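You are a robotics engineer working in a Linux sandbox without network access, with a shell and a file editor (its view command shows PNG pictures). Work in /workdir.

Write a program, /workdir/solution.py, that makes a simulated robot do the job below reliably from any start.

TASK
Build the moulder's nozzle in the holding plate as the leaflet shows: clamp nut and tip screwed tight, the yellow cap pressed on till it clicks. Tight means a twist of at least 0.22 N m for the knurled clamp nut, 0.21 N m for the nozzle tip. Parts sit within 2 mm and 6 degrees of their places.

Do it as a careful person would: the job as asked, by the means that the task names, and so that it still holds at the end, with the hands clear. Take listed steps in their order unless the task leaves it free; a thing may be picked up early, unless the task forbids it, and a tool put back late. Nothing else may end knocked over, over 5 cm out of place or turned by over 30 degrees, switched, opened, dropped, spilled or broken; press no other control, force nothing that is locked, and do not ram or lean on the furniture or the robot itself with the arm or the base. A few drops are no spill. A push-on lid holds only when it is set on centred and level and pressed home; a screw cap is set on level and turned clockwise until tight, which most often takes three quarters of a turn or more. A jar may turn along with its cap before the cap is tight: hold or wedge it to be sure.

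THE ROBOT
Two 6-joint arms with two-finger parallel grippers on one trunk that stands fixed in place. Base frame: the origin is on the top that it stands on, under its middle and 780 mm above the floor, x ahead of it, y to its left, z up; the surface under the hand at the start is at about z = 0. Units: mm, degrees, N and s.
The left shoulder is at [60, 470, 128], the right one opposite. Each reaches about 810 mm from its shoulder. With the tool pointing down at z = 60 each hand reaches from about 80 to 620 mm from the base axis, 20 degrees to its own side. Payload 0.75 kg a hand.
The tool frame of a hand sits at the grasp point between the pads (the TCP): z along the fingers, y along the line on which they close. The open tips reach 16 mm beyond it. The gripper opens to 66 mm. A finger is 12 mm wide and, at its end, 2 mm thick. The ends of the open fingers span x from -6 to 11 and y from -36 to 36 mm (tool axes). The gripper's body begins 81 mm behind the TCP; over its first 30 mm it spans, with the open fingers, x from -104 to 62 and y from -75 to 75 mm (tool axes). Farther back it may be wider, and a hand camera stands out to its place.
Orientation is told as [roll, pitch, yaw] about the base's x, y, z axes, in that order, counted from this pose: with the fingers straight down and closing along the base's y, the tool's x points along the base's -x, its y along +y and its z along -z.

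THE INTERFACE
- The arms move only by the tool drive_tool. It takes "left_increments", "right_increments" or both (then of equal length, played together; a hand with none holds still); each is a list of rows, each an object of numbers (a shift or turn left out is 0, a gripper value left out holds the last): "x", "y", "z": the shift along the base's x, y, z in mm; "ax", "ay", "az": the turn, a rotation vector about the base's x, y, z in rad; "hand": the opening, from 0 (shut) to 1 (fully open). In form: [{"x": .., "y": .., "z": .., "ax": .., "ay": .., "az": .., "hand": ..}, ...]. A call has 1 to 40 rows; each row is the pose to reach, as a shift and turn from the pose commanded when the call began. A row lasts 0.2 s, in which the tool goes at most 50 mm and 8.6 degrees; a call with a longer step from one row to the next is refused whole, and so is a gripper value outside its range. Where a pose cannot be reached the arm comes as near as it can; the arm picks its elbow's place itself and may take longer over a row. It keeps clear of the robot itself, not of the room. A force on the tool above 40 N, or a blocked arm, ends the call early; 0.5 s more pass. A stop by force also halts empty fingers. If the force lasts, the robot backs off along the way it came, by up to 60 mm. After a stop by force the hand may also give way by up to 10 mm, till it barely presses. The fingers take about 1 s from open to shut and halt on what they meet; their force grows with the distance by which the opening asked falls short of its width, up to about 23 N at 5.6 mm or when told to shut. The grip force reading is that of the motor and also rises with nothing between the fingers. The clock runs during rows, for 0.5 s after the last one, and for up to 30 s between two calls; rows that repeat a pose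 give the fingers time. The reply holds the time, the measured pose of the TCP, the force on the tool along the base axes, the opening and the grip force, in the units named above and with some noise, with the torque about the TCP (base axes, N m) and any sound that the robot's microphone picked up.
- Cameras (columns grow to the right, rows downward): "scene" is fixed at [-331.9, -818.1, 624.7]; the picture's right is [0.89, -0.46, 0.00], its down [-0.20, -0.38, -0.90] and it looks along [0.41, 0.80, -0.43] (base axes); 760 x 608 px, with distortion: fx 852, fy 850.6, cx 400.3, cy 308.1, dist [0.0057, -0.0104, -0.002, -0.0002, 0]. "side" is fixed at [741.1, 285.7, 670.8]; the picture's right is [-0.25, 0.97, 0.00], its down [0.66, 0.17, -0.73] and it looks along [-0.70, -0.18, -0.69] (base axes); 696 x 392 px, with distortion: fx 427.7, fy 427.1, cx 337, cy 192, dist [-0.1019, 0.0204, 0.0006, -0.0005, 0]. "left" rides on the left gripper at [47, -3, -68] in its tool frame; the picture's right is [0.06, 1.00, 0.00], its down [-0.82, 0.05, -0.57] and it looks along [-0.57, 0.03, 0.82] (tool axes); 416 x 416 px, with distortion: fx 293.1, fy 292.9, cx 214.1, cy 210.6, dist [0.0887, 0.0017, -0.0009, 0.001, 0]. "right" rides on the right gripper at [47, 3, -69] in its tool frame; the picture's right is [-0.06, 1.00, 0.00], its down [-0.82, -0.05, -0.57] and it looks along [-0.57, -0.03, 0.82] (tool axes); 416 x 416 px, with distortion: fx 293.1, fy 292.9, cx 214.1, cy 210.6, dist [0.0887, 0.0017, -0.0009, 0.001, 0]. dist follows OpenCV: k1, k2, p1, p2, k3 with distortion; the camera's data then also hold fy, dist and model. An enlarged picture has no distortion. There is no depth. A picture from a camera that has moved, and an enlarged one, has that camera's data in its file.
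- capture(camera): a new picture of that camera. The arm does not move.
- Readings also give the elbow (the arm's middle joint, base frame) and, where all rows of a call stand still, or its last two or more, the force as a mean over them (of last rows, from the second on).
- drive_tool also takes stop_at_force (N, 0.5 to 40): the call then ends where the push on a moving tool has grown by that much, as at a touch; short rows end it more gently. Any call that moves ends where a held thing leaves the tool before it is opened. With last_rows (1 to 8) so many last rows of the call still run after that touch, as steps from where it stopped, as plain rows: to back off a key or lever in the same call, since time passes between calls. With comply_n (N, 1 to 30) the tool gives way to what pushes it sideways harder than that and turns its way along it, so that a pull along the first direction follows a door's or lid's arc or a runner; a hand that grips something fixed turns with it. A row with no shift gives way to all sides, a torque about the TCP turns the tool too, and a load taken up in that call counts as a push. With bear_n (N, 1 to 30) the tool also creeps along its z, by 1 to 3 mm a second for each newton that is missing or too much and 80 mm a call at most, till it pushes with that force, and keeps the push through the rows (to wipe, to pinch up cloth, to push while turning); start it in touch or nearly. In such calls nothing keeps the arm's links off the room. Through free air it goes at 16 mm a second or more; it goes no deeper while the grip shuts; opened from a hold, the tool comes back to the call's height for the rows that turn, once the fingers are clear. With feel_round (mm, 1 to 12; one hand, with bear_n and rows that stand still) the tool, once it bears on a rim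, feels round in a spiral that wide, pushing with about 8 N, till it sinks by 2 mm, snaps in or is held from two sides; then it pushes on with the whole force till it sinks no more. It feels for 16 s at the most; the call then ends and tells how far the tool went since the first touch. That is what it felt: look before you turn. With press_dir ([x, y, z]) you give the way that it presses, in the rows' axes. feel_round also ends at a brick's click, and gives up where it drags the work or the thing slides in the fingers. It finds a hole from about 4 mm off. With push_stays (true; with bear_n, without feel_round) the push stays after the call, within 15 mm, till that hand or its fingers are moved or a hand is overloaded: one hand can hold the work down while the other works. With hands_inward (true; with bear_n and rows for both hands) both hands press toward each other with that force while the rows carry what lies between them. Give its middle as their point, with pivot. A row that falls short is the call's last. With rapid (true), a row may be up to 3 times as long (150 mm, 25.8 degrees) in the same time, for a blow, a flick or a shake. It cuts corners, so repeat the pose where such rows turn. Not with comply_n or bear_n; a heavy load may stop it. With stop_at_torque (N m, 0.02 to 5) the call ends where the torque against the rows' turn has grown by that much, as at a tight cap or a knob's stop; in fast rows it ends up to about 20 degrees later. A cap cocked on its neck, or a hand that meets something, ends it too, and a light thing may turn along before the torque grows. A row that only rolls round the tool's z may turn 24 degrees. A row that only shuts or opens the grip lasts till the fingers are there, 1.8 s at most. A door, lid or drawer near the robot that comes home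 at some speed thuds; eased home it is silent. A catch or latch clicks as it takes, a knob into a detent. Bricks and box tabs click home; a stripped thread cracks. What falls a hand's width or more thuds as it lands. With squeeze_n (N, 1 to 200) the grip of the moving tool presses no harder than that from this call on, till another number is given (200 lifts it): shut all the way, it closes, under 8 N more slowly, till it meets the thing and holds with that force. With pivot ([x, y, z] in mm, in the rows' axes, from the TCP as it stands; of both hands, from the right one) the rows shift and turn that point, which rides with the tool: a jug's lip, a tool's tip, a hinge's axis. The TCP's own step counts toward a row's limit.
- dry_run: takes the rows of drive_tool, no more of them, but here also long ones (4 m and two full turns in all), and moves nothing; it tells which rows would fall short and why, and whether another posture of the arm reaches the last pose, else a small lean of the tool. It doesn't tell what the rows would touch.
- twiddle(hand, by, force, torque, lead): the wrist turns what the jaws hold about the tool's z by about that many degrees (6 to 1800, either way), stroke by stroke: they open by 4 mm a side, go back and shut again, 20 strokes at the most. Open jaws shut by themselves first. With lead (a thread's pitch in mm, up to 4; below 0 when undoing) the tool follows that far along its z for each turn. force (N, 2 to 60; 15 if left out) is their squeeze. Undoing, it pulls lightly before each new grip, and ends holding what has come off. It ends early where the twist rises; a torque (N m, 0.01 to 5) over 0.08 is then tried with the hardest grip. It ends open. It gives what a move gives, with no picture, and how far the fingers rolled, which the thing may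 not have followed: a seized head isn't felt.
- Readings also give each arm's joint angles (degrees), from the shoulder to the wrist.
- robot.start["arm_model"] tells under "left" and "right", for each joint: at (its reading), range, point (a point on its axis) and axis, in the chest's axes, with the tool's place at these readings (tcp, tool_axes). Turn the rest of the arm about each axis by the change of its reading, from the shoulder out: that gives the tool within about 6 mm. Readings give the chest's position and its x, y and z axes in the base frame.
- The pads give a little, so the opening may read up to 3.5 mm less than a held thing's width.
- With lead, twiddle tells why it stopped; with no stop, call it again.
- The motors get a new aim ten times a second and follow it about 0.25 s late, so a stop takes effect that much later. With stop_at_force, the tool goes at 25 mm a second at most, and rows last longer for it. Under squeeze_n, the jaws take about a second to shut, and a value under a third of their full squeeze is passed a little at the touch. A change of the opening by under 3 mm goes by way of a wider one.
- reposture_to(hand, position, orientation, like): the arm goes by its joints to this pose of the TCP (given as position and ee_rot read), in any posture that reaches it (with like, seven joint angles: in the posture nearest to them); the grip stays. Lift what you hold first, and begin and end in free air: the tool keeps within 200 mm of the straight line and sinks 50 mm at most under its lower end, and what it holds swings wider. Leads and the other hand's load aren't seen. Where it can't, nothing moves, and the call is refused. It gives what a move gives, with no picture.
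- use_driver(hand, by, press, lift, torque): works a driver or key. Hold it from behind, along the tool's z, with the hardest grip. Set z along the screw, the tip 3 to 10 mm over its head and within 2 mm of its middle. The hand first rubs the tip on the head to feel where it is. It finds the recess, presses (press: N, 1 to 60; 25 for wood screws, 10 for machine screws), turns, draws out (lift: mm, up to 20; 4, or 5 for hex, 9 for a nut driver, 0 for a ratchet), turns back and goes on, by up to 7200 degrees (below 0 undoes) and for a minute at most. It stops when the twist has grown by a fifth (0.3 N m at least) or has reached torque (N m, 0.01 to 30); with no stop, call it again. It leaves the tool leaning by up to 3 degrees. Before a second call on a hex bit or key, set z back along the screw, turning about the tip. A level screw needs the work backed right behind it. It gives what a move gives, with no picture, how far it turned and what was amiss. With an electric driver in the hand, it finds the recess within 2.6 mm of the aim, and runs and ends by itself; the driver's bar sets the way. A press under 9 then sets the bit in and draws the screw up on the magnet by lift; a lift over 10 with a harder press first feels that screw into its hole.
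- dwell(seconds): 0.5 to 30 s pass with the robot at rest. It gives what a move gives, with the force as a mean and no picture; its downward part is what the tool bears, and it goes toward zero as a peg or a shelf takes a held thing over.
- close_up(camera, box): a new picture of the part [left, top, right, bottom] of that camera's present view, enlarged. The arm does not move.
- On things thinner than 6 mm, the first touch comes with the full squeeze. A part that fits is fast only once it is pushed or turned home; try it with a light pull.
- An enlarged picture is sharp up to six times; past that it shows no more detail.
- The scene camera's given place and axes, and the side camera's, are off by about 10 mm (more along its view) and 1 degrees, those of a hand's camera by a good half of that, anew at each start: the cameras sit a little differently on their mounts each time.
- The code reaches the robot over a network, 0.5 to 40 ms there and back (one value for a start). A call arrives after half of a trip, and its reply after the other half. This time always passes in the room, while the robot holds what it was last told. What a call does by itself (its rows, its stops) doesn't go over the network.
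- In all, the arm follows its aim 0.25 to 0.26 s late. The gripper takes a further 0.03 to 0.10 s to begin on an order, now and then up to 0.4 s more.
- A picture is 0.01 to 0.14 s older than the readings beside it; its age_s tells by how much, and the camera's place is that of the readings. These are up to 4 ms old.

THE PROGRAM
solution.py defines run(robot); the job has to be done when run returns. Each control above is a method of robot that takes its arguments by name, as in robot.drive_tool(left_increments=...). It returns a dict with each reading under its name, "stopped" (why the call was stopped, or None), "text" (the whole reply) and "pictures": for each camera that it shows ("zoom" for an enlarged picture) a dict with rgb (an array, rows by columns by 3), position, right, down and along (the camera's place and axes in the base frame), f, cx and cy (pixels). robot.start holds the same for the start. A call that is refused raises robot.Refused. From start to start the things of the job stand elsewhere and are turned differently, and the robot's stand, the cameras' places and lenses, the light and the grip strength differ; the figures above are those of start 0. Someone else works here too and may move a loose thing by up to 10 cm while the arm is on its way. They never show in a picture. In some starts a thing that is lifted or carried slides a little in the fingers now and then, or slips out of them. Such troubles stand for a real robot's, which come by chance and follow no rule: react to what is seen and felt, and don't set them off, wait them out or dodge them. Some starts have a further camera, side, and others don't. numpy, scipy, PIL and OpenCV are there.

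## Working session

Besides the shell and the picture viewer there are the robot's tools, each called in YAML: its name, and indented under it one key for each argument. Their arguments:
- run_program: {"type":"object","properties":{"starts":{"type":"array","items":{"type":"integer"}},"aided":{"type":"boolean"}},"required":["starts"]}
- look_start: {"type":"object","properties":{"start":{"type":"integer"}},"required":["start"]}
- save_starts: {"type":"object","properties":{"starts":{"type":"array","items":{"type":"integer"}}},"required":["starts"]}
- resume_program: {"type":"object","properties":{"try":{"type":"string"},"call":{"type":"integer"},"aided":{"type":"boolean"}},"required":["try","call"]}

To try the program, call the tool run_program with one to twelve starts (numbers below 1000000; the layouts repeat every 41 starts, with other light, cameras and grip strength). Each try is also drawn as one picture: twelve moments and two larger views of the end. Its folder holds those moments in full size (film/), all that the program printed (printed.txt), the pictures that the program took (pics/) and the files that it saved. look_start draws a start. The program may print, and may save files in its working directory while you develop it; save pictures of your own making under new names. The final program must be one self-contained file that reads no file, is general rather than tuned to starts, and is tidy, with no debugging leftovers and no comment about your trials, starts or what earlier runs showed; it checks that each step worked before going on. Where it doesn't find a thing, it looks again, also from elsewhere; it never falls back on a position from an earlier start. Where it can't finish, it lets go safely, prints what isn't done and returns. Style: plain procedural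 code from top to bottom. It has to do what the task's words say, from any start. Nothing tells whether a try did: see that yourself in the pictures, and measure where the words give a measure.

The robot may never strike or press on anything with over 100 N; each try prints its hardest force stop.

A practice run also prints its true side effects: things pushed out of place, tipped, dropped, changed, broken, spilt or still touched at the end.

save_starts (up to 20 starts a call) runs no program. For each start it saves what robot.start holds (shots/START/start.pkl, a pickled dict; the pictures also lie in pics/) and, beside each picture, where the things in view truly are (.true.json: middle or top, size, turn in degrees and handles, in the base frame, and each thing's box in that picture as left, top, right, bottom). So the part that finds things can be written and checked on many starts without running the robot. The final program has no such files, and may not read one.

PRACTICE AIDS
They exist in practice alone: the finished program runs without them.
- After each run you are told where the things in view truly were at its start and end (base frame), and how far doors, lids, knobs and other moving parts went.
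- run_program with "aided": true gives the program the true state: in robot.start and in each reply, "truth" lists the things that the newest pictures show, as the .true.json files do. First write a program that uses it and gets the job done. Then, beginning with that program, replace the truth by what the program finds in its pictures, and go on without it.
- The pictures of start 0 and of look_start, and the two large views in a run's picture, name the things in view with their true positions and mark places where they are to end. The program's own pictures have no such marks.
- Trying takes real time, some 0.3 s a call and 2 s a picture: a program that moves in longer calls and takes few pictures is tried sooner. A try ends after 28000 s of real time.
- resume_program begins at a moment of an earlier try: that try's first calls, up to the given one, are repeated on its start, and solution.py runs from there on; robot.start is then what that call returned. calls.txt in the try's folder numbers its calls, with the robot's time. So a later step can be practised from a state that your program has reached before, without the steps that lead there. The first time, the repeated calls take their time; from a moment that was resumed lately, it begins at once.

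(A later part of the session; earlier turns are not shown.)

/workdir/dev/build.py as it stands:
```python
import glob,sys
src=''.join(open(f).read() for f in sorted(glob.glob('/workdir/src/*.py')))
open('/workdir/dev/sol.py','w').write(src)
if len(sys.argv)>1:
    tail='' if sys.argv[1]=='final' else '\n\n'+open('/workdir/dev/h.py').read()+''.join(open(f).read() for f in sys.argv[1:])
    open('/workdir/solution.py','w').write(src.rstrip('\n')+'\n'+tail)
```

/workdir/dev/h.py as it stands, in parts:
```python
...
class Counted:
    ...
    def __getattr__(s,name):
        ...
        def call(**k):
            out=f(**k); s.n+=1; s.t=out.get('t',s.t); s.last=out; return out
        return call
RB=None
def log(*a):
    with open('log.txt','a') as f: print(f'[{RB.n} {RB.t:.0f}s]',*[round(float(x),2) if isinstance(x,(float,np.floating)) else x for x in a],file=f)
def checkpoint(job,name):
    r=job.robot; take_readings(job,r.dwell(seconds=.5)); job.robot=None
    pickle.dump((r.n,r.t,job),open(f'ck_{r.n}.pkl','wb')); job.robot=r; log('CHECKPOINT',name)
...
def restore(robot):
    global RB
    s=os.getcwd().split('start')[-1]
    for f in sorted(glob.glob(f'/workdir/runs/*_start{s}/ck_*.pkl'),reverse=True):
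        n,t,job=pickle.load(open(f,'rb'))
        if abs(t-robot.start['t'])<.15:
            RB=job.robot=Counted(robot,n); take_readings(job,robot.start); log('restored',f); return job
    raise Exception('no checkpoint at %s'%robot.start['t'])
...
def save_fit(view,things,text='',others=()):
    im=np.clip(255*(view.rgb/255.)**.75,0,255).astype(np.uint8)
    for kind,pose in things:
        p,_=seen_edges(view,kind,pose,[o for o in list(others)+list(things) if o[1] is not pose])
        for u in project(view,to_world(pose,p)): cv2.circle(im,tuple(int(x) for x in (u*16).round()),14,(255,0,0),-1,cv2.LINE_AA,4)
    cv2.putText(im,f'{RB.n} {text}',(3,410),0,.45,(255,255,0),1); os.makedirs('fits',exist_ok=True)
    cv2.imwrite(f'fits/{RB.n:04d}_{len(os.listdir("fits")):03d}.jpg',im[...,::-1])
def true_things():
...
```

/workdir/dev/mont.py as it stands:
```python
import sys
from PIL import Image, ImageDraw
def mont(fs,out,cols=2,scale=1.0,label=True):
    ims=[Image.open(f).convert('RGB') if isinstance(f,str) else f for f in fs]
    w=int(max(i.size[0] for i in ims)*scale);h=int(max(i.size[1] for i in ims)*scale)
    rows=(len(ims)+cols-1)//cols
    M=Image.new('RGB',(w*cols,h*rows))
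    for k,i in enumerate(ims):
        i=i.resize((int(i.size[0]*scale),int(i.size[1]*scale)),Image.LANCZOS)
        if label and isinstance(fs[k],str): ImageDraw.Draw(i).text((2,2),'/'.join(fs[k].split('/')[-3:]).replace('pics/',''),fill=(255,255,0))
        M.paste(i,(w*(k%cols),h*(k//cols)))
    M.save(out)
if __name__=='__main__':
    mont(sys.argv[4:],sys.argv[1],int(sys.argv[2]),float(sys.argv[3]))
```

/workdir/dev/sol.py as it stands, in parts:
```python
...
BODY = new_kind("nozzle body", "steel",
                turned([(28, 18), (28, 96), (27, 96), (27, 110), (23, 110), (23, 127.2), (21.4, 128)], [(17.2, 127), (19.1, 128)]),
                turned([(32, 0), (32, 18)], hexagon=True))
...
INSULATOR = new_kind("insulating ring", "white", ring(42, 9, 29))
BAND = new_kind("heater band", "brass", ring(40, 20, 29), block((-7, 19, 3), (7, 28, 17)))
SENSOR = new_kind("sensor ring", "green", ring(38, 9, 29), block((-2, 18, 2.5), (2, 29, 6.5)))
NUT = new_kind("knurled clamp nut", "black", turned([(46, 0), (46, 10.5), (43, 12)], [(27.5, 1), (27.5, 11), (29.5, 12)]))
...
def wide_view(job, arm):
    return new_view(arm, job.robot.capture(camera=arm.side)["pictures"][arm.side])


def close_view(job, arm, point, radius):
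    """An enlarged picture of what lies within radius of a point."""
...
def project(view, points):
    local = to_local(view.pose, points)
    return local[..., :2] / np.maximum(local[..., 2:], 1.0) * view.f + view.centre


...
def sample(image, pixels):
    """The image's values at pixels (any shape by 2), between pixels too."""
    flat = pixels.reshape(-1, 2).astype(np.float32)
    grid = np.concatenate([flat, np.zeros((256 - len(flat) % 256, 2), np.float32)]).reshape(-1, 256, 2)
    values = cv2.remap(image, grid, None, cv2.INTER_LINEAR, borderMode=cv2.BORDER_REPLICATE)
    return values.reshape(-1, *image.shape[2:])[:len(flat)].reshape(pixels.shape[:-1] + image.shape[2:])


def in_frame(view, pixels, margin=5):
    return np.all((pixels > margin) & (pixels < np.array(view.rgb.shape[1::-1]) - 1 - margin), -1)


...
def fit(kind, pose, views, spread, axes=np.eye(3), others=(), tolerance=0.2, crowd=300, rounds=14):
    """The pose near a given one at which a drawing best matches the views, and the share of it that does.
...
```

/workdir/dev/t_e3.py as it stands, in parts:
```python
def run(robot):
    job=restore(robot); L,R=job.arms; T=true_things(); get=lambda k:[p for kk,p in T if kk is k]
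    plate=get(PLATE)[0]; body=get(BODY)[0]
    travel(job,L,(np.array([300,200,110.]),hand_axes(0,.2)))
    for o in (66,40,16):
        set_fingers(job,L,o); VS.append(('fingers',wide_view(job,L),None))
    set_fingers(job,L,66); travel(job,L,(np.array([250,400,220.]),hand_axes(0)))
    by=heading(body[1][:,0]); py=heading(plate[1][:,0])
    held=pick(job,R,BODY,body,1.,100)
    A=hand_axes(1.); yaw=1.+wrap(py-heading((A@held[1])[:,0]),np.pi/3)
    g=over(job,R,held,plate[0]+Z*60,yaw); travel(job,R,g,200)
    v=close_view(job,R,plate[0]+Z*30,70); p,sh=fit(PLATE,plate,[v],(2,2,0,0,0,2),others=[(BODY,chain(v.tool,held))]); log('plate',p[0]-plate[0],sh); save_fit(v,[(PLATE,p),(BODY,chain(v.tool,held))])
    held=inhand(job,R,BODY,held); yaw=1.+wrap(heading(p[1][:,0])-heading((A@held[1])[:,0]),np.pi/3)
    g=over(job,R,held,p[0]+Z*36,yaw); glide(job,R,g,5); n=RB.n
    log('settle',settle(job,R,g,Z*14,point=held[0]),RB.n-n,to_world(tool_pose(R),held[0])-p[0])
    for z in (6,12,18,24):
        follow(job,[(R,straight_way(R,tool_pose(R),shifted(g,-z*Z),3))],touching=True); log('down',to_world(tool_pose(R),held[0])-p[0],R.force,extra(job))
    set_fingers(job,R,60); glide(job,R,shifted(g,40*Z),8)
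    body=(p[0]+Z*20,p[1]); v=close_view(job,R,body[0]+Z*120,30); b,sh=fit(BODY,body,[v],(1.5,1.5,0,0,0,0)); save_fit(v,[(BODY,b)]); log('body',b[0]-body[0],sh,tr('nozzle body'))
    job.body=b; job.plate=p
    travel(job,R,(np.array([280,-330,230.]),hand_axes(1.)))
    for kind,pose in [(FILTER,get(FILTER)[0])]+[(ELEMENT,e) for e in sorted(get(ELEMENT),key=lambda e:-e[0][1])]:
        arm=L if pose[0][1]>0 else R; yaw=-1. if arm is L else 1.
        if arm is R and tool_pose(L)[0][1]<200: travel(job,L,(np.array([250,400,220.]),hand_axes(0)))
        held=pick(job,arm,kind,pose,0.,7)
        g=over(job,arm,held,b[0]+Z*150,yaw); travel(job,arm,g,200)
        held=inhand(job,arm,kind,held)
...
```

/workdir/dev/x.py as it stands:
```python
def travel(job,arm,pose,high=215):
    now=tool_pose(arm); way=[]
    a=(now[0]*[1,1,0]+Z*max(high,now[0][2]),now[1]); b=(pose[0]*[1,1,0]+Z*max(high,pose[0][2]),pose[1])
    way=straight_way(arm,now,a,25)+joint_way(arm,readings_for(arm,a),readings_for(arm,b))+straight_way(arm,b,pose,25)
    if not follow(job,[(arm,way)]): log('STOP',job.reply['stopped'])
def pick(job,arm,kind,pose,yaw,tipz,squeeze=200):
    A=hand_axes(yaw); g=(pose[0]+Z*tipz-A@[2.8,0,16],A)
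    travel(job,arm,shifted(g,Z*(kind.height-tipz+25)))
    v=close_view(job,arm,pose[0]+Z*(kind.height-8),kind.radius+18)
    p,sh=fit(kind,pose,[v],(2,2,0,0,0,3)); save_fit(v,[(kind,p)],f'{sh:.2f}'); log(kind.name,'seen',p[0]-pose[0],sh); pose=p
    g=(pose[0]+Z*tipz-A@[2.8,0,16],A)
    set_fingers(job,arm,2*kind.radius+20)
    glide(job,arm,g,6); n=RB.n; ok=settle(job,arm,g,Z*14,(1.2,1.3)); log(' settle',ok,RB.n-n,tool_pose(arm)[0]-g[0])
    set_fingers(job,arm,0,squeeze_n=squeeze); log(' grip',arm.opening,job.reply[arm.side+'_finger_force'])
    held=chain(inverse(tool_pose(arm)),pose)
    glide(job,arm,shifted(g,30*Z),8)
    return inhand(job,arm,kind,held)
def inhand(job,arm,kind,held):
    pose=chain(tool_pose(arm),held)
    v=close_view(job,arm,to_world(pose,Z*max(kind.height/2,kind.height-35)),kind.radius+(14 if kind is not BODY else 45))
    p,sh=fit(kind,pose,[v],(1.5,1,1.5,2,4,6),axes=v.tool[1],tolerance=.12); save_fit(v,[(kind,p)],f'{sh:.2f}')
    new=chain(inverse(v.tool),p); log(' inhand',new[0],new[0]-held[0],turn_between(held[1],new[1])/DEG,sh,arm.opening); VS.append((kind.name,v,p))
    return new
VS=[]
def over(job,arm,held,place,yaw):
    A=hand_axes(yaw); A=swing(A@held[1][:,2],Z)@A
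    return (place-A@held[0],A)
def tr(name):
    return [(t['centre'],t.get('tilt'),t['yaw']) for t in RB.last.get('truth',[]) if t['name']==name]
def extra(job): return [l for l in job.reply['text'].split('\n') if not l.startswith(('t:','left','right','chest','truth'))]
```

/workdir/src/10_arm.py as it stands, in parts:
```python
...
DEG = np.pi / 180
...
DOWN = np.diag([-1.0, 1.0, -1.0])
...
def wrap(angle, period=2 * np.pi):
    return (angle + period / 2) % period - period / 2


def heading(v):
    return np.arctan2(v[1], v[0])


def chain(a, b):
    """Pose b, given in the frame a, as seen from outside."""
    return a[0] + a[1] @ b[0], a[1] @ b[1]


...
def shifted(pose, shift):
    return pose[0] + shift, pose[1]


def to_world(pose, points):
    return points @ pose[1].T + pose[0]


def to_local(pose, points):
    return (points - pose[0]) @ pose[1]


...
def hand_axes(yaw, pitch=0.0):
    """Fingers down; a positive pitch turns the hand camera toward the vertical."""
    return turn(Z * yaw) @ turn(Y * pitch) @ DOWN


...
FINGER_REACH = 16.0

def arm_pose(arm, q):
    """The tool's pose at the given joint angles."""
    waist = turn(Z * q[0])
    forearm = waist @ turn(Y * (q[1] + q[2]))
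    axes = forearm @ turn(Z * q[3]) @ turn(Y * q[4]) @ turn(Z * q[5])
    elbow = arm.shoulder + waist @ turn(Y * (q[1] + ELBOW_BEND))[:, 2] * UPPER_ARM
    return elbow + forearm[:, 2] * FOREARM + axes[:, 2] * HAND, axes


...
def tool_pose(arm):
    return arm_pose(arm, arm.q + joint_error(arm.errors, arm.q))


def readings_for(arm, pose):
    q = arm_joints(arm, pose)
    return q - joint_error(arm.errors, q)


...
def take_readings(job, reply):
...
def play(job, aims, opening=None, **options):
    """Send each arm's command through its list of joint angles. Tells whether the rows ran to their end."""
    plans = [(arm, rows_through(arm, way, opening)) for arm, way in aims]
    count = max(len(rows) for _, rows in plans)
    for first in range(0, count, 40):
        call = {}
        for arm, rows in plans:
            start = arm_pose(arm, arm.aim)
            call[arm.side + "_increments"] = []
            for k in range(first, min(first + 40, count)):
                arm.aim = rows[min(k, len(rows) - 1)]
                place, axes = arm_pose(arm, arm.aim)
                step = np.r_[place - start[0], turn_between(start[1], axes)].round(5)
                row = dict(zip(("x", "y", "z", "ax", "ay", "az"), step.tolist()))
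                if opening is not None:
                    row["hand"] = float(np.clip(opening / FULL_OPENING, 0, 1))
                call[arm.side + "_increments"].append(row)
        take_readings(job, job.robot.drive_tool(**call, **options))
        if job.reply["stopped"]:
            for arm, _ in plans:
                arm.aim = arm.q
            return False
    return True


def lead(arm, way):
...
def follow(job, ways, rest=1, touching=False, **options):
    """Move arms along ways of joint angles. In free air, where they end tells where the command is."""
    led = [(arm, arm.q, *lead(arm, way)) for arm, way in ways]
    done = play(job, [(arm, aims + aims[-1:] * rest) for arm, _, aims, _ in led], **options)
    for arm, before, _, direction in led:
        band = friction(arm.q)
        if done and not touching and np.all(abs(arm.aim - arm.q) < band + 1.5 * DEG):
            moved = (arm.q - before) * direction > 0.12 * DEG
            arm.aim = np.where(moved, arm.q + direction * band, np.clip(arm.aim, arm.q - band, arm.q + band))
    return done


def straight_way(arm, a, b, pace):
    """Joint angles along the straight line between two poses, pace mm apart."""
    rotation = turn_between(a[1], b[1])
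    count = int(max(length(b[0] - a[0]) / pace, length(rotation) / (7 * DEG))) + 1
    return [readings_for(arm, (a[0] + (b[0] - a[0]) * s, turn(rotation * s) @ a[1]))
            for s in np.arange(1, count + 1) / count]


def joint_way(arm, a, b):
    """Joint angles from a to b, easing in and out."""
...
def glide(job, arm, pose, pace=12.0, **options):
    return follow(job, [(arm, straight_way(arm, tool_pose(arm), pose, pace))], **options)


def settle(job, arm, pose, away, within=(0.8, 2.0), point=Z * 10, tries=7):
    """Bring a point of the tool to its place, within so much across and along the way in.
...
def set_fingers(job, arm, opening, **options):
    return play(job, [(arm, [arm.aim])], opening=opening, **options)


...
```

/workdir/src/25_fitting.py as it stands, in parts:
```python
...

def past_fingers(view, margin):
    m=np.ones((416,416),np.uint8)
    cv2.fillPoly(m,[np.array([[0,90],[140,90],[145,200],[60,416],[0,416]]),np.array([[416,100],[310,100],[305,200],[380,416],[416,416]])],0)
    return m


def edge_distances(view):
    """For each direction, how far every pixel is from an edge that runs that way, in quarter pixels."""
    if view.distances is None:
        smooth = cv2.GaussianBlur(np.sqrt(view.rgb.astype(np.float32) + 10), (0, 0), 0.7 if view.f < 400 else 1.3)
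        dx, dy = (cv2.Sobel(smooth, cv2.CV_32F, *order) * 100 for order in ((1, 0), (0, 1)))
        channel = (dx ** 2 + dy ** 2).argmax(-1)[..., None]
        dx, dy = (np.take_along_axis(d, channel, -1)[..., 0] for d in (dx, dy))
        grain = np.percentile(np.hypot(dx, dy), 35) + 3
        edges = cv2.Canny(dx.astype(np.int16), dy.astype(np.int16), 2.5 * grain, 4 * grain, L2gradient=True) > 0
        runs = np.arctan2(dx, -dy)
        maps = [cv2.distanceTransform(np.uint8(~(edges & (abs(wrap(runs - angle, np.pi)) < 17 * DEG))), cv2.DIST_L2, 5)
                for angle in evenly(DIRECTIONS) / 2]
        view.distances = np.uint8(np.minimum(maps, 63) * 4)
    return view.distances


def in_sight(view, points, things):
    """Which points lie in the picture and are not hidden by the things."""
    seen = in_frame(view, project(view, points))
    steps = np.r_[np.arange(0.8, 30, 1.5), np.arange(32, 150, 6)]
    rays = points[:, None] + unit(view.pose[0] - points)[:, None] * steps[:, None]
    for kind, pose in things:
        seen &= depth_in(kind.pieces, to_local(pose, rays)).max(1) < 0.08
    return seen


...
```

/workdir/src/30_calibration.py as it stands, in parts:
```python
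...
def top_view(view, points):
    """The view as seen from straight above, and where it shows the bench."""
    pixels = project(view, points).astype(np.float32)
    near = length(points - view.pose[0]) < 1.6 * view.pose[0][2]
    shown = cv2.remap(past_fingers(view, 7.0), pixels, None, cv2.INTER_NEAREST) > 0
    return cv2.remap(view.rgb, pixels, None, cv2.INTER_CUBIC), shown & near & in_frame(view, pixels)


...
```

View /workdir/dev/m2.png

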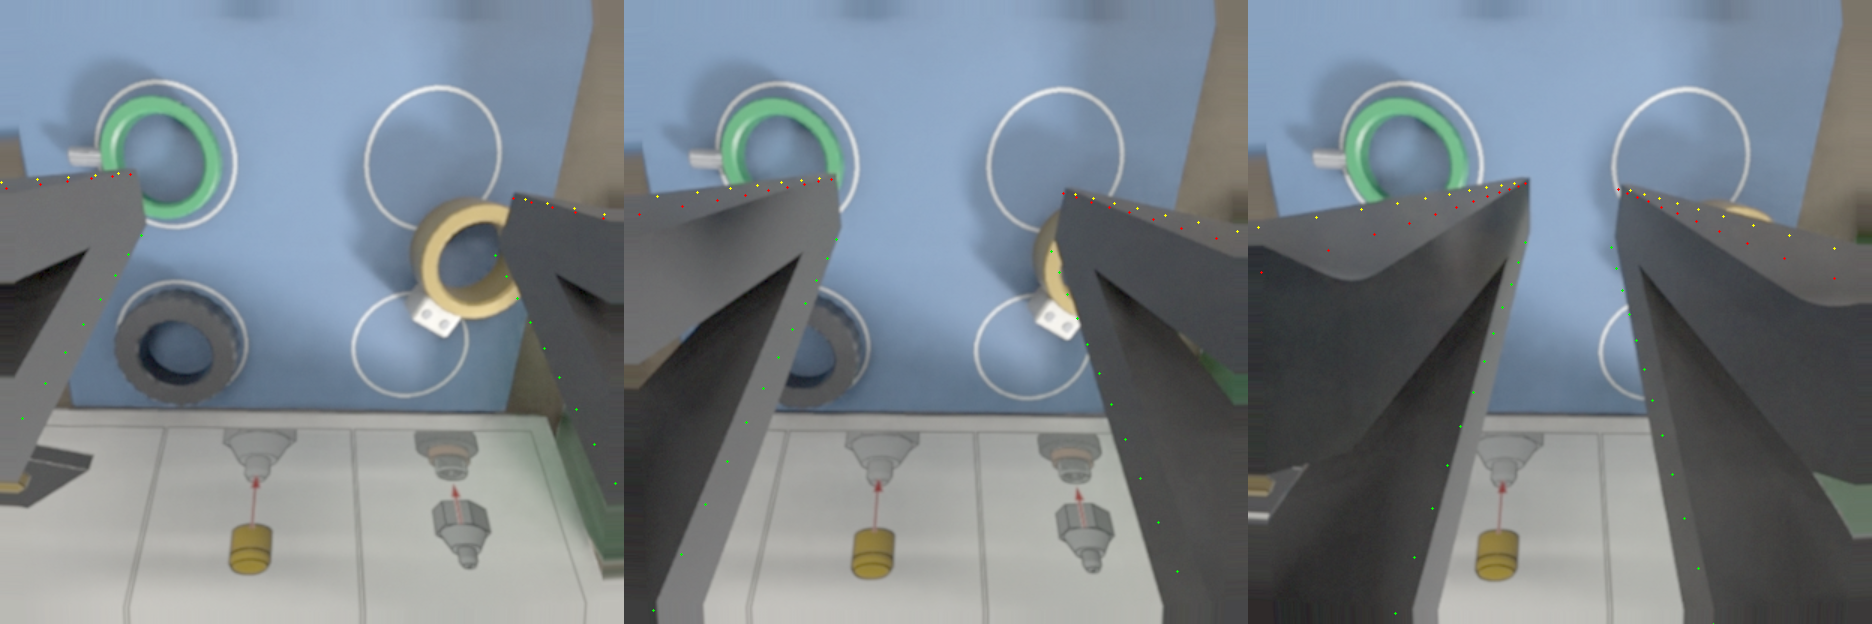

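```bash
cd /workdir && python3 - <<'EOF'
s=open('src/25_fitting.py').read()
a=s.index('def past_fingers'); b=s.index('def edge_distances')
s=s[:a]+'''def past_fingers(view, margin):
    """A mask of the pixels that the fingers, grown by a margin, leave free."""
    mask = np.ones(view.rgb.shape[:2], np.uint8)
    for finger in finger_points(view.opening, np.array([-margin, 55, 85]), margin):
        finger = to_world(view.tool, finger)
        corners = project(view, finger[to_local(view.pose, finger)[:, 2] > 4])
        cv2.fillConvexPoly(mask, cv2.convexHull(corners.astype(np.int32)), 0)
    return mask


'''+s[b:]
s=s.replace("    seen = in_frame(view, project(view, points))\n","    pixels = project(view, points)\n    seen = in_frame(view, pixels) & (sample(past_fingers(view, 0.6), pixels) > 0)\n")
s=s.replace("are not hidden by the things","are hidden neither by the fingers nor by the things")
open('src/25_fitting.py','w').write(s)
s=open('src/30_calibration.py').read()
s=s.replace("past_fingers(view, 7.0)","past_fingers(view, 3.0)")
open('src/30_calibration.py','w').write(s)
s=open('src/10_arm.py').read()
s=s.replace('''def arm_pose(arm, q):''','''def finger_points(opening, back, margin=0.0):
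    """For each finger, points on its four edges at given distances back from its tip, in the tool's frame."""
    xs = -2.8 - margin - 0.36 * back, 8.5 + margin + 0.25 * back
    ys = opening / 2 - margin + 0.12 * back, opening / 2 + 2 + margin + 0.3 * back
    finger = np.concatenate([np.c_[x, y, FINGER_REACH - back] for x, y in product(xs, ys)])
    return np.array([finger, finger * [1, -1, 1]])


def arm_pose(arm, q):''')
s=s.replace("if done and not touching and np.all(abs(arm.aim - arm.q) < band + 1.5 * DEG):","if done and not touching:")
s=s.replace('''            return True
        aims += 0.6 * (readings_for(arm, shifted(pose, miss)) - way[-1]) + 0.15 * (way[-1] - arm.q)
''','''            arm.aim = arm.q + ahead if k else arm.aim
            return True
        if k:
            aims += 0.5 * (readings_for(arm, shifted(pose, miss)) - way[-1]) + 0.2 * (way[-1] - arm.q)
''')
open('src/10_arm.py','w').write(s)
s=open('dev/h.py').read()
s=s.replace("s.last=out; return out","""s.last=out
            if name not in('capture','close_up'):
                with open('replies.txt','a') as g:
                    hs=[h for h in('left','right') if h+'_increments' in k or k.get('hand')==h]
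                    print(s.n,s.t,name,{a:(len(b) if a.endswith('ments') else b) for a,b in k.items()},*[(out.get(h+'_position'),out.get(h+'_ee_rot'),out.get(h+'_force'),out.get(h+'_torque'),out.get(h+'_grip_width')) for h in hs],out.get('stopped'),[l for l in out['text'].split('\\n') if not l.startswith(('t:','left_','right_','chest','truth','left joints allow','right joints allow'))],file=g)
            return out""")
open('dev/h.py','w').write(s)
s=open('dev/t_e3.py').read()
a=s.index("    travel(job,L,(np.array([300,200"); b=s.index("    by=")
s=s[:a]+"    travel(job,L,(np.array([250,400,220.]),hand_axes(0)))\n"+s[b:]
s=s.replace("(2,2,0,0,0,2)","(3,3,1.5,.5,.5,2)").replace("(1.5,1.5,0,0,0,0)","(2,2,1.5,.5,.5,1)").replace("g,200)","g,180)")
open('dev/t_e3.py','w').write(s)
s=open('dev/x.py').read()
s=s.replace("high=215","high=180").replace("(2,2,0,0,0,3)","(4,4,1,0,0,3)")
open('dev/x.py','w').write(s)
EOF
python3 dev/build.py dev/x.py dev/t_e3.py
```

```text
(no output)
```

resume_program:
  try: "011_start3"
  call: 32
  aided: true

```text
start 3: the program ran to its end; ended at 231 s after 127 calls; force stops 0; side effects: none; picture: runs/015_start3/film.png
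truly, at the start (base frame, mm): holding plate middle [302.0, 14.0, 16.0], turned -180.0 degrees; nozzle body middle [176.0, -218.0, 72.0], turned -71.0 degrees; melt filter middle [81.0, 212.0, 8.0], turned -91.0 degrees; mixing element middle [98.0, 158.0, 9.0], turned -62.0 degrees; mixing element middle [31.0, -101.0, 9.0], turned 136.0 degrees; mixing element middle [219.0, -171.0, 17.0], turned 73.0 degrees; mixing element middle [235.0, -108.0, 17.0], turned 2.0 degrees; insulating ring middle [223.0, 172.0, 13.0], turned 125.0 degrees; heater band middle [216.0, 243.0, 18.0], turned 0.0 degrees; heater band middle [230.0, 345.0, 10.0], turned -142.0 degrees; sensor ring middle [290.0, 139.0, 13.0], turned 180.0 degrees; heater band middle [323.0, 251.0, 18.0], turned -119.0 degrees; copper sealing ring middle [302.0, -188.0, 12.0], turned -4.0 degrees; knurled clamp nut middle [360.0, 145.0, 14.0], turned -90.0 degrees; nozzle tip middle [347.0, -104.0, 26.0], turned 18.0 degrees; tip cap middle [254.0, -270.0, 16.0], turned -80.0 degrees
truly, at the end (base frame, mm): holding plate middle [302.0, 14.0, 16.0], turned -180.0 degrees; nozzle body middle [302.0, 14.0, 84.0], turned -60.0 degrees; melt filter middle [302.0, 14.0, 68.0], turned -155.0 degrees; mixing element middle [302.0, 13.0, 85.0], turned -122.0 degrees; mixing element middle [302.0, 14.0, 102.0], turned -142.0 degrees; mixing element middle [302.0, 14.0, 137.0], turned 140.0 degrees; mixing element middle [302.0, 14.0, 120.0], turned 66.0 degrees; insulating ring middle [223.0, 172.0, 13.0], turned 125.0 degrees; heater band middle [216.0, 243.0, 18.0], turned 0.0 degrees; heater band middle [230.0, 345.0, 10.0], turned -142.0 degrees; sensor ring middle [290.0, 139.0, 13.0], turned 180.0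 degrees; heater band middle [323.0, 251.0, 18.0], turned -119.0 degrees; copper sealing ring middle [302.0, -188.0, 12.0], turned -4.0 degrees; knurled clamp nut middle [360.0, 145.0, 14.0], turned -90.0 degrees; nozzle tip middle [347.0, -104.0, 26.0], turned 18.0 degrees; tip cap middle [254.0, -270.0, 16.0], turned -80.0 degrees
```

```bash
cd /workdir && D=$(ls -d runs/* | tail -1); cut -c1-150 $D/log.txt; grep -v 'None \[\]' $D/replies.txt | cut -c1-600 | head
```

```text
[32 35s] restored /workdir/runs/011_start3/ck_32.pkl
[35 42s] nozzle body seen [ 4.41  2.72 -1.64] 0.56
[38 48s]  settle True 1 [-0.31  1.07 -0.36]
[39 49s]  grip 26.1 32.8
[41 51s]  inhand [  2.31  -1.17 113.82] [-0.89 -0.4  -1.11] [ 0.5  -0.98  0.92] 0.73 26.0
[43 54s] plate [ 2.37  4.29 -1.76] 0.75
[44 54s]  inhand [  2.42  -1.3  113.84] [ 0.11 -0.13  0.02] [0.03 0.04 0.05] 0.73 26.0
[50 66s] settle True 5 [ 0.5  -0.62 33.67]
[51 67s] down [-0.32 -0.19 31.39] [11.6 21.3  1.7] []
[52 68s] down [-0.36 -0.16 24.4 ] [ 7.2 10.8 -3.7] []
[53 70s] down [ 0.5   0.18 22.03] [-4.3 -5.5 -7.2] []
[54 71s] down [ 1.02  2.25 22.  ] [ 5.7 10.1 14.5] []
[57 75s] body [-1.2  -1.87  0.25] 0.62 [([302.0, 14.0, 84.0], 0, -61.0)]
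[60 82s] melt filter seen [-1.21 -0.28 -0.25] 0.62
[63 87s]  settle True 1 [ 0.47 -0.28 -1.18]
[64 88s]  grip 14.5 32.7
[66 90s]  inhand [ 2.38  0.43 23.94] [-0.46  1.14  3.21] [ 1.52  3.35 -1.22] 0.61 14.5
[68 94s]  inhand [ 2.47  0.45 24.64] [0.09 0.02 0.7 ] [ 0.76  0.3  -0.39] 0.67 14.5
[69 94s]  mouth [2.14 1.28 1.52] 0.59
[74 103s]  settle True 4 [  0.28  -0.02 132.96]
[75 105s]  down [ -0.5   -0.47 122.57] [  5.1 -12.5   2.2] []
[76 106s]  open []
[78 108s]   [([302.0, 14.0, 68.0], 0, -157.0)]
[80 111s] mixing element seen [-0.09  0.24 -1.61] 0.79
[82 115s]  settle True 0 [ 0.46  0.58 -0.63]
[83 116s]  grip 14.7 32.9
[85 118s]  inhand [ 2.78  0.63 22.15] [-0.08  1.55  0.28] [-0.49 -1.24  0.96] 0.82 14.7
[87 122s]  inhand [ 2.97  0.65 22.1 ] [ 0.19  0.02 -0.05] [-0.07  0.11  1.61] 0.78 14.7
[88 122s]  mouth [2.25 1.15 1.61] 0.58
[90 125s]  settle True 1 [ -0.46  -0.52 131.44]
[91 126s]  down [ -0.26   0.31 125.53] [  6.1 -12.2   4.3] []
[92 127s]  open []
[94 129s]   [([302.0, 13.0, 85.0], 0, -123.0), ([31.0, -101.0, 9.0], 0, 136.0), ([219.0, -171.0, 17.0], 0, 73.0), ([235.0, -108.0, 17.0], 0, 2.0)]
[97 137s] mixing element seen [ 3.28 -0.53 -1.89] 0.77
[101 144s]  settle True 2 [ 0.3  -0.4  -1.05]
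[102 145s]  grip 14.9 32.6
[104 146s]  inhand [ 2.56 -0.04 21.67] [-0.4   0.   -0.09] [-0.22 -0.98 -0.59] 0.71 14.9
[106 150s]  inhand [ 2.7  -0.04 21.7 ] [0.14 0.   0.03] [ 0.02 -0.04 -0.36] 0.77 14.9
[107 150s]  mouth [-0.76 -0.05  0.55] 0.59
[111 159s]  settle True 3 [ -0.26   0.84 133.25]
[112 160s]  down [  0.32   0.05 124.33] [3.9 9.3 0.4] []
[113 162s]  open []
[115 164s]   [([302.0, 13.0, 85.0], 0, -123.0), ([303.0, 14.0, 102.0], 0, -144.0), ([219.0, -171.0, 17.0], 0, 73.0), ([235.0, -108.0, 17.0], 0, 2.0)]
[117 167s] mixing element seen [ 2.56  3.01 -0.23] 0.78
[120 173s]  settle True 1 [ 0.52 -0.12 -0.33]
[121 174s]  grip 14.4 32.3
[123 176s]  inhand [ 2.39 -0.09 21.44] [-0.6  -0.67  0.62] [ 0.62 -0.8  -3.04] 0.76 14.4
[125 179s]  inhand [ 2.47 -0.09 21.27] [ 0.09  0.   -0.17] [-0.13 -0.43  5.96] 0.8 14.4
[126 179s]  mouth [0.33 1.   2.42] 0.62
[134 195s]  settle False 7 [  0.12   1.37 127.33]
[135 196s]  down [  0.5    0.37 122.84] [ 8.4 18.1  4.9] []
[136 198s]  open []
[138 200s]   [([302.0, 13.0, 85.0], 0, -122.0), ([302.0, 14.0, 102.0], 0, -142.0), ([219.0, -171.0, 17.0], 0, 73.0), ([302.0, 14.0, 120.0], 0, 65.0)]
[140 200s] mixing element seen [-0.  0. -0.] 0.0
[144 213s]  settle True 1 [-1.06 -0.02 -1.07]
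[145 214s]  grip 14.7 33.3
[147 216s]  inhand [-2.64 -0.08 21.6 ] [-3.89 -0.53  0.38] [ 0.09 -1.32 -1.35] 0.7 14.7
[149 220s]  inhand [-2.47  0.04 21.6 ] [ 0.18  0.12 -0.01] [-0.45  0.19  0.42] 0.71 14.7
[150 220s]  mouth [0.86 2.09 2.96] 0.63
[153 225s]  settle True 2 [ -0.28   0.14 131.47]
[154 226s]  down [ -1.38   1.09 121.89] [-1.1 -2.5  4.1] []
[155 228s]  open []
[157 230s]   [([302.0, 13.0, 85.0], 0, -122.0), ([302.0, 14.0, 102.0], 0, -142.0), ([302.0, 14.0, 137.0], 0, 140.0), ([302.0, 14.0, 120.0], 0, 66.0)]
[159 231s] CHECKPOINT filled
56 74.6 drive_tool {'right_increments': 8} ([309.0, 7.5, 195.4], [0.7, 1.4, 66.5], [-3.5, -3.9, -0.9], [0.2, -0.17, -0.04], 59.9) None ['right hand out of reach, approached as far as the arm can: row 7 (row 7: the arm is stretched; short by 13.0 mm and 1.0 degrees)']
105 150.1 drive_tool {'right_increments': 18} ([274.9, 14.9, 189.9], [0.0, 4.9, 47.3], [-2.1, -4.4, -0.7], [0.14, -0.15, -0.07], 14.9) None ['right hand out of reach, approached as far as the arm can: row 15 (row 15: the arm is stretched; short by 22.0 mm and 4.0 degrees)']
124 179.1 drive_tool {'right_increments': 16} ([308.5, 3.1, 187.6], [1.0, 4.1, 48.1], [-2.6, -4.3, -1.8], [0.15, -0.13, -0.03], 14.4) None ['right hand out of reach, approached as far as the arm can: row 13 (row 13: the arm is stretched; short by 6.0 mm and 4.0 degrees)']
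139 200.4 drive_tool {'right_increments': 16} ([304.7, -1.6, 210.5], [0.4, 2.3, 55.3], [-1.2, -2.3, -0.7], [0.22, -0.04, 0.03], 40.5) None ['right hand out of reach, approached as far as the arm can: row 1 (row 1: the arm is stretched; short by 8.0 mm and 1.0 degrees)']
148 219.5 drive_tool {'right_increments': 16} ([307.6, 4.4, 180.7], [0.0, 4.4, 51.5], [2.5, 6.5, 0.9], [-0.17, 0.16, 0.0], 14.7) None ['right hand out of reach, approached as far as the arm can: row 14 (row 14: the arm is stretched; short by 7.0 mm and 4.0 degrees)']
158 230.4 drive_tool {'right_increments': 14} ([302.7, -0.8, 205.5], [-0.9, 2.9, 55.1], [0.4, 0.2, -0.8], [0.09, -0.15, -0.05], 39.3) None ['right hand out of reach, approached as far as the arm can: row 1 (row 1: the arm is stretched; short by 8.0 mm and 1.0 degrees)']
```

```bash
cd /workdir && sed -i 's/def pick(job,arm,kind,pose,yaw,tipz,squeeze=200):/def pick(job,arm,kind,pose,yaw,tipz,squeeze=200,xo=2.8):/; s/A@\[2.8,0,16\]/A@[xo,0,16]/g; s/(4,4,1,0,0,3)/(4,4,1.5,0,0,3)/' dev/x.py && cat > dev/t_e4.py <<'EOF'
def run(robot):
    job=restore(robot); L,R=job.arms; T=true_things(); get=lambda k:[p for kk,p in T if kk is k]
    b=job.body; R.aim=R.q
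    follow(job,[(R,joint_way(R,R.q,readings_for(R,(np.array([280,-330,230.]),hand_axes(1.))))[1:])])
    want=heading(job.plate[1][:,1]); want=wrap(want-0,np.pi); log('want',want/DEG)
    bands=get(BAND); arm=L
    for kind,pose,seat,tipz in ((INSULATOR,get(INSULATOR)[0],18,2.5),(BAND,bands[0],27,10),(BAND,bands[1],47,8),(SENSOR,get(SENSOR)[0],67,2.5),(BAND,bands[2],76,8),(NUT,get(NUT)[0],96,3)):
        yaw=-1.; y0=0
        if kind in(BAND,SENSOR): y0=wrap(heading(pose[1][:,1])+.8,np.pi)-.8
        held=pick(job,arm,kind,pose,y0,tipz,xo=0 if kind is NUT else 2.8)
        def yw(): return -1. if kind not in(BAND,SENSOR) else wrap(want-heading((DOWN@held[1])[:,1])+1.08)-1.08
        g=over(job,arm,held,b[0]+Z*145,yw()); travel(job,arm,g,180)
        held=inhand(job,arm,kind,held)
        v=close_view(job,arm,b[0]+Z*110,40); m,sh=fit(BODY,b,[v],(2,2,1.5,.5,.5,1),others=[(kind,chain(v.tool,held))]); save_fit(v,[(BODY,m),(kind,chain(v.tool,held))]); log(' mouth',m[0]-b[0],sh,yw()/DEG)
        top=to_world(m,Z*128); m=(top-128*Z,b[1])
        g=over(job,arm,held,m[0]+Z*131.5,yw()); glide(job,arm,g,4); n=RB.n
        log(' settle',settle(job,arm,g,Z*12,point=held[0]),RB.n-n,to_world(tool_pose(arm),held[0])-m[0])
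        low=over(job,arm,held,m[0]+Z*(seat+1 if kind is not NUT else 112),yw()); low=shifted(low,Z*max(0,74-low[0][2]))
        follow(job,[(arm,straight_way(arm,g,low,4))],touching=True); log(' down',to_world(tool_pose(arm),held[0])-m[0],arm.force,extra(job))
        if kind is NUT:
            play(job,[(arm,[arm.aim]*8)],bear_n=5); log(' bear',to_world(tool_pose(arm),held[0])-m[0],arm.force,extra(job))
            v=close_view(job,arm,b[0]+Z*100,50); save_fit(v,[]); log(' ',tr(kind.name)); job.held=held
            checkpoint(job,'nut on')
            for k in range(3):
                take_readings(job,job.robot.twiddle(hand=arm.side,by=720,force=15,torque=.35,lead=2)); log(' twiddle',to_world(tool_pose(arm),held[0])-m[0],arm.opening,job.reply['stopped'],extra(job),[k for k in job.reply if not k.startswith(('left','right'))])
                v=wide_view(job,arm); save_fit(v,[]); log(' ',tr(kind.name),tr('holding plate'),tr('heater band'))
            arm.aim=arm.q
        set_fingers(job,arm,60); log(' open',extra(job))
        glide(job,arm,shifted(tool_pose(arm),25*Z),8)
        v=close_view(job,arm,b[0]+Z*seat,45); save_fit(v,[]); log(' ',tr(kind.name))
        glide(job,arm,(g[0]+15*Z,tool_pose(arm)[1]),12)
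    checkpoint(job,'nut'); pickle.dump(VS,open('vs.pkl','wb'))
EOF
python3 dev/build.py dev/x.py dev/t_e4.py
```

```text
(no output)
```

resume_program:
  try: "015_start3"
  call: 159
  aided: true

```text
start 3: the program ran to its end; ended at 500 s after 134 calls; force stops 0; side effects: none; picture: runs/016_start3/film.png
truly, at the start (base frame, mm): holding plate middle [302.0, 14.0, 16.0], turned -180.0 degrees; nozzle body middle [176.0, -218.0, 72.0], turned -71.0 degrees; melt filter middle [81.0, 212.0, 8.0], turned -91.0 degrees; mixing element middle [98.0, 158.0, 9.0], turned -62.0 degrees; mixing element middle [31.0, -101.0, 9.0], turned 136.0 degrees; mixing element middle [219.0, -171.0, 17.0], turned 73.0 degrees; mixing element middle [235.0, -108.0, 17.0], turned 2.0 degrees; insulating ring middle [223.0, 172.0, 13.0], turned 125.0 degrees; heater band middle [216.0, 243.0, 18.0], turned 0.0 degrees; heater band middle [230.0, 345.0, 10.0], turned -142.0 degrees; sensor ring middle [290.0, 139.0, 13.0], turned 180.0 degrees; heater band middle [323.0, 251.0, 18.0], turned -119.0 degrees; copper sealing ring middle [302.0, -188.0, 12.0], turned -4.0 degrees; knurled clamp nut middle [360.0, 145.0, 14.0], turned -90.0 degrees; nozzle tip middle [347.0, -104.0, 26.0], turned 18.0 degrees; tip cap middle [254.0, -270.0, 16.0], turned -80.0 degrees
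truly, at the end (base frame, mm): holding plate middle [302.0, 14.0, 16.0], turned -180.0 degrees; nozzle body middle [302.0, 14.0, 84.0], turned -63.0 degrees; melt filter middle [302.0, 14.0, 68.0], turned -158.0 degrees; mixing element middle [302.0, 13.0, 85.0], turned -125.0 degrees; mixing element middle [302.0, 13.0, 102.0], turned -145.0 degrees; mixing element middle [302.0, 14.0, 137.0], turned 138.0 degrees; mixing element middle [302.0, 13.0, 120.0], turned 63.0 degrees; insulating ring middle [302.0, 14.0, 43.0], turned 65.0 degrees; heater band middle [303.0, 8.0, 57.0], turned -177.0 degrees; heater band middle [303.0, 9.0, 77.0], turned 177.0 degrees; sensor ring middle [302.0, 8.0, 92.0], turned 179.0 degrees; heater band middle [302.0, 9.0, 106.0], turned 175.0 degrees; copper sealing ring middle [302.0, -188.0, 12.0], turned -4.0 degrees; knurled clamp nut middle [302.0, 14.0, 127.0], turned -115.0 degrees; nozzle tip middle [347.0, -104.0, 26.0], turned 18.0 degrees; tip cap middle [254.0, -270.0, 16.0], turned -80.0 degrees
```

```bash
cd /workdir && D=$(ls -d runs/* | tail -1); cut -c1-700 $D/log.txt; grep -v 'None \[\]' $D/replies.txt | grep -v twiddle | cut -c1-400 | head -5
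```

```text
[159 231s] restored /workdir/runs/015_start3/ck_159.pkl
[160 234s] want -88.85
[162 238s] insulating ring seen [-0.39  3.2  -1.1 ] 0.84
[165 243s]  settle True 1 [-0.01  1.01 -0.06]
[166 244s]  grip 40.8 33.1
[168 246s]  inhand [ 2.65  0.55 18.16] [-1.48  2.87 -0.25] [-0.   -0.9  -6.16] 0.85 40.8
[170 250s]  inhand [ 2.85  0.55 17.95] [ 0.2  -0.   -0.21] [ 0.21  0.67 -3.06] 0.79 40.8
[171 250s]  mouth [0.15 1.4  0.34] 0.59 -57.3
[176 258s]  settle True 4 [ -0.65   0.61 130.27]
[177 264s]  down [ 0.26  1.84 40.32] [-0.7  2.   4.9] []
[178 265s]  open []
[180 266s]   [([302.0, 14.0, 43.0], 0, 68.0)]
[183 272s] heater band seen [ 0.14 -8.17 -0.65] 0.65
[185 275s]  settle True 0 [-0.54  0.38 -0.13]
[186 276s]  grip 38.9 33.1
[188 278s]  inhand [ 2.06  0.67 23.67] [ 0.42  0.45 -0.62] [-0.93 -0.05 -1.48] 0.75 38.9
[190 285s]  inhand [ 1.83  0.6  24.01] [-0.23 -0.07  0.34] [ 0.08 -0.18 -1.54] 0.71 38.9
[191 285s]  mouth [-0.09  1.77  0.2 ] 0.73 89.23
[192 287s]  settle True 0 [ -0.15  -0.15 130.79]
[193 293s]  down [ 0.06  0.76 37.11] [ 2.1 -3.9  4. ] []
[194 294s]  open []
[196 295s]   [([303.0, 8.0, 57.0], 0, -175.0), ([230.0, 345.0, 10.0], 0, -142.0), ([324.0, 243.0, 18.0], 0, -118.0)]
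[199 303s] heater band seen [-3.69  4.23 -0.6 ] 0.68
[203 310s]  settle True 2 [-0.21 -0.25  0.22]
[204 312s]  grip 39.0 33.3
[206 314s]  inhand [ 2.19  0.71 22.37] [-0.04  0.2  -0.68] [-0.66 -0.32 -0.08] 0.77 39.0
[208 318s]  inhand [ 2.25  0.68 22.31] [ 0.07 -0.02 -0.07] [0.17 0.06 0.2 ] 0.76 39.0
[209 318s]  mouth [1.61 3.38 0.48] 0.43 -91.85
[217 332s]  settle False 7 [  0.77  -0.27 135.9 ]
[218 336s]  down [-0.21  1.05 50.47] [ 2.4 -4.1  1.9] []
[219 338s]  open []
[221 339s]   [([302.0, 9.0, 57.0], 0, -175.0), ([301.0, 9.0, 77.0], 0, 178.0), ([324.0, 243.0, 18.0], 0, -118.0)]
[224 344s] sensor ring seen [ 3.28 -3.91 -0.53] 0.76
[228 352s]  settle True 2 [0.07 0.48 0.27]
[229 353s]  grip 36.9 33.2
[231 354s]  inhand [ 1.92  0.58 18.23] [ 0.34  4.35 -0.29] [-0.36 -0.91 -0.72] 0.77 36.9
[233 357s]  inhand [ 2.12  0.63 17.98] [ 0.2   0.05 -0.25] [-0.35  0.64 -2.09] 0.76 36.9
[234 357s]  mouth [0.95 5.5  1.68] 0.38 -92.08
[239 366s]  settle True 4 [ -0.15  -0.37 133.3 ]
[240 370s]  down [ 0.07  0.94 68.57] [ 4.  -7.8  6.5] []
[241 371s]  open []
[243 372s]   [([302.0, 8.0, 92.0], 0, -178.0)]
[246 378s] heater band seen [-6.86 -2.97  0.34] 0.72
[251 387s]  settle True 3 [0.13 0.83 0.26]
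[252 388s]  grip 39.1 33.2
[254 390s]  inhand [ 1.68  0.71 22.81] [-0.62  2.19 -0.56] [-0.41 -0.9   0.63] 0.75 39.1
[256 394s]  inhand [ 1.78  0.65 22.74] [ 0.1  -0.06 -0.07] [ 0.12  0.22 -2.38] 0.77 39.1
[257 394s]  mouth [0.83 2.79 1.29] 0.43 -91.47
[258 395s]  settle True 0 [  0.2    0.01 130.61]
[259 399s]  down [-1.15  1.48 78.08] [ 1.6 -3.3  3.3] []
[260 400s]  open []
[262 402s]   [([303.0, 8.0, 57.0], 0, -174.0), ([303.0, 9.0, 77.0], 0, 180.0), ([302.0, 9.0, 106.0], 0, 178.0)]
[265 408s] knurled clamp nut seen [-3.77 -1.64  2.55] 0.55
[269 414s]  settle True 2 [1.01 0.34 0.42]
[270 416s]  grip 45.6 32.8
[272 417s]  inhand [ 0.61  0.62 19.21] [-0.21  0.42  0.51] [-0.31 -0.5  -0.55] 0.62 45.6
[274 421s]  inhand [ 0.69  0.63 19.21] [ 0.08  0.01 -0.01] [ 0.67 -0.23 -2.64] 0.55 45.6
[275 421s]  mouth [-1.32  1.41 -0.05] 0.29 -57.3
[278 426s]  settle True 2 [  0.49  -0.5  132.56]
[279 428s]  down [ -0.49  -0.03 112.23] [  6.2 -13.3   1.6] []
[280 430s]  bear [  1.08  -0.13 104.91] [ 4.9 -8.8  6.6] []
[281 430s]   [([302.0, 13.0, 128.0], 0, -147.0)]
[282 431s] CHECKPOINT nut on
[283 488s]  twiddle [  1.3   -0.21 129.08] 66.0 the force on the tool changed by as much as was asked; the commanded pose is now the measured one ['stopped: the force on the tool changed by as much as was asked; the commanded pose is now the measured one', 'fingers rolled: 331.0', 'strokes: 4'] ['stopped', 'text', 't', 'chest position', 'chest axes', 'fingers rolled', 'strokes', 'truth', 'pictures']
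[284 488s]   [([302.0, 14.0, 127.0], 0, -115.0)] [([302.0, 14.0, 16.0], 0, -180.0)] [([303.0, 8.0, 57.0], 0, -177.0), ([303.0, 9.0, 77.0], 0, 177.0), ([302.0, 9.0, 106.0], 0, 175.0)]
[285 493s]  twiddle [  0.39  -0.78 130.98] 0.0 the jaws are shut, and hold nothing ['fingers rolled: 0.0', 'strokes: 0', 'stopped: the jaws are shut, and hold nothing'] ['stopped', 'text', 't', 'chest position', 'chest axes', 'fingers rolled', 'strokes', 'truth', 'pictures']
[286 493s]   [([302.0, 14.0, 127.0], 0, -115.0)] [([302.0, 14.0, 16.0], 0, -180.0)] [([303.0, 8.0, 57.0], 0, -177.0), ([303.0, 9.0, 77.0], 0, 177.0), ([302.0, 9.0, 106.0], 0, 175.0)]
[287 495s]  twiddle [  0.49  -0.88 131.18] 0.0 the jaws are shut, and hold nothing ['fingers rolled: 0.0', 'strokes: 0', 'stopped: the jaws are shut, and hold nothing'] ['stopped', 'text', 't', 'chest position', 'chest axes', 'fingers rolled', 'strokes', 'truth', 'pictures']
[288 495s]   [([302.0, 14.0, 127.0], 0, -115.0)] [([302.0, 14.0, 16.0], 0, -180.0)] [([303.0, 8.0, 57.0], 0, -177.0), ([303.0, 9.0, 77.0], 0, 177.0), ([302.0, 9.0, 106.0], 0, 175.0)]
[289 496s]  open []
[291 498s]   [([302.0, 14.0, 127.0], 0, -115.0)]
[293 500s] CHECKPOINT nut
```

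```bash
cd /workdir && python3 dev/mont.py dev/m2.png 6 0.7 $(ls runs/016_start3/fits/* | sed -n '2p;4p;5p;7p;9p;10p;14p;19p;20p;24p;25p;26p;27p;29p;30p;31p;32p;34p') && cat > dev/t_e5.py <<'EOF'
def roll(job,arm,by,step=8,**k):
    n=int(np.ceil(abs(by)/step))
    return play(job,[(arm,[arm.aim+np.eye(6)[5]*by*DEG*(i+1)/n for i in range(n)])],**k)
def run(robot):
    job=restore(robot); L,R=job.arms; arm=L; b=job.body
    stop=False
    for s in range(6):
        set_fingers(job,arm,60); roll(job,arm,-150-arm.q[5]/DEG); set_fingers(job,arm,0); log('grip',arm.opening,tool_pose(arm)[0]-b[0])
        out=[]
        for k in range(5):
            ok=roll(job,arm,60,stop_at_torque=.15); out.append((round(arm.q[5]/DEG),job.reply['left_torque'][2]))
            if not ok: log(extra(job)); stop=True; break
        v=wide_view(job,arm); log(out,tr(NUT.name),tr('holding plate'),tool_pose(arm)[0]-b[0])
        if stop: break
    checkpoint(job,'snug')
    for k in range(10):
        roll(job,arm,3,step=1); tq=job.reply['left_torque'][2]; v=wide_view(job,arm); log(arm.aim[5]/DEG,arm.q[5]/DEG,tq,extra(job),tr(NUT.name),tr('holding plate'),tr('nozzle body'),[t[2] for t in tr('heater band')])
EOF
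python3 dev/build.py dev/x.py dev/t_e5.py
```

```text
(no output)
```

resume_program:
  try: "016_start3"
  call: 282
  aided: true

```text
start 3: the program ran to its end; ended at 525 s after 57 calls; force stops 0; side effects: nozzle body is still touched; picture: runs/017_start3/film.png
truly, at the start (base frame, mm): holding plate middle [302.0, 14.0, 16.0], turned -180.0 degrees; nozzle body middle [176.0, -218.0, 72.0], turned -71.0 degrees; melt filter middle [81.0, 212.0, 8.0], turned -91.0 degrees; mixing element middle [98.0, 158.0, 9.0], turned -62.0 degrees; mixing element middle [31.0, -101.0, 9.0], turned 136.0 degrees; mixing element middle [219.0, -171.0, 17.0], turned 73.0 degrees; mixing element middle [235.0, -108.0, 17.0], turned 2.0 degrees; insulating ring middle [223.0, 172.0, 13.0], turned 125.0 degrees; heater band middle [216.0, 243.0, 18.0], turned 0.0 degrees; heater band middle [230.0, 345.0, 10.0], turned -142.0 degrees; sensor ring middle [290.0, 139.0, 13.0], turned 180.0 degrees; heater band middle [323.0, 251.0, 18.0], turned -119.0 degrees; copper sealing ring middle [302.0, -188.0, 12.0], turned -4.0 degrees; knurled clamp nut middle [360.0, 145.0, 14.0], turned -90.0 degrees; nozzle tip middle [347.0, -104.0, 26.0], turned 18.0 degrees; tip cap middle [254.0, -270.0, 16.0], turned -80.0 degrees
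truly, at the end (base frame, mm): holding plate middle [302.0, 14.0, 16.0], turned -180.0 degrees; nozzle body middle [302.0, 15.0, 84.0], turned -63.0 degrees; mixing element middle [301.0, 16.0, 138.0], turned 139.0 degrees; insulating ring middle [302.0, 14.0, 43.0], turned 68.0 degrees; heater band middle [302.0, 9.0, 57.0], turned -174.0 degrees; heater band middle [302.0, 10.0, 77.0], turned -179.0 degrees; sensor ring middle [302.0, 9.0, 92.0], turned -177.0 degrees; heater band middle [301.0, 10.0, 106.0], turned -180.0 degrees; copper sealing ring middle [302.0, -188.0, 12.0], turned -4.0 degrees; knurled clamp nut middle [301.0, 16.0, 124.0], turned 175.0 degrees; nozzle tip middle [347.0, -104.0, 26.0], turned 18.0 degrees; tip cap middle [254.0, -270.0, 16.0], turned -80.0 degrees; nozzle leaflet middle [492.0, 95.0, 133.0], turned -90.0 degrees; heater parts board middle [278.0, 182.0, 4.0], turned -89.0 degrees; first left bristle tips middle [483.0, -131.0, 148.0], slid to -0.0 (shut 0.0, open 28.0); first left bristle tuft middle [483.0, -131.0, 116.0], turned to 0.0 degrees (shut 0.0, open 50.0)
truly, parts that move: first left bristle tips slides from 0 (shut) to 28 (open) mm: -0 at the start, -0 to -0 on the way, -0 at the end; first near bristle tips slides from 0 (shut) to 28 (open) mm: -0 at the start, -0 to -0 on the way, -0 at the end; first left bristle tuft turns from 0 (shut) to 50 (open) degrees: 0 at the start, 0 to 0 on the way, 0 at the end
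```

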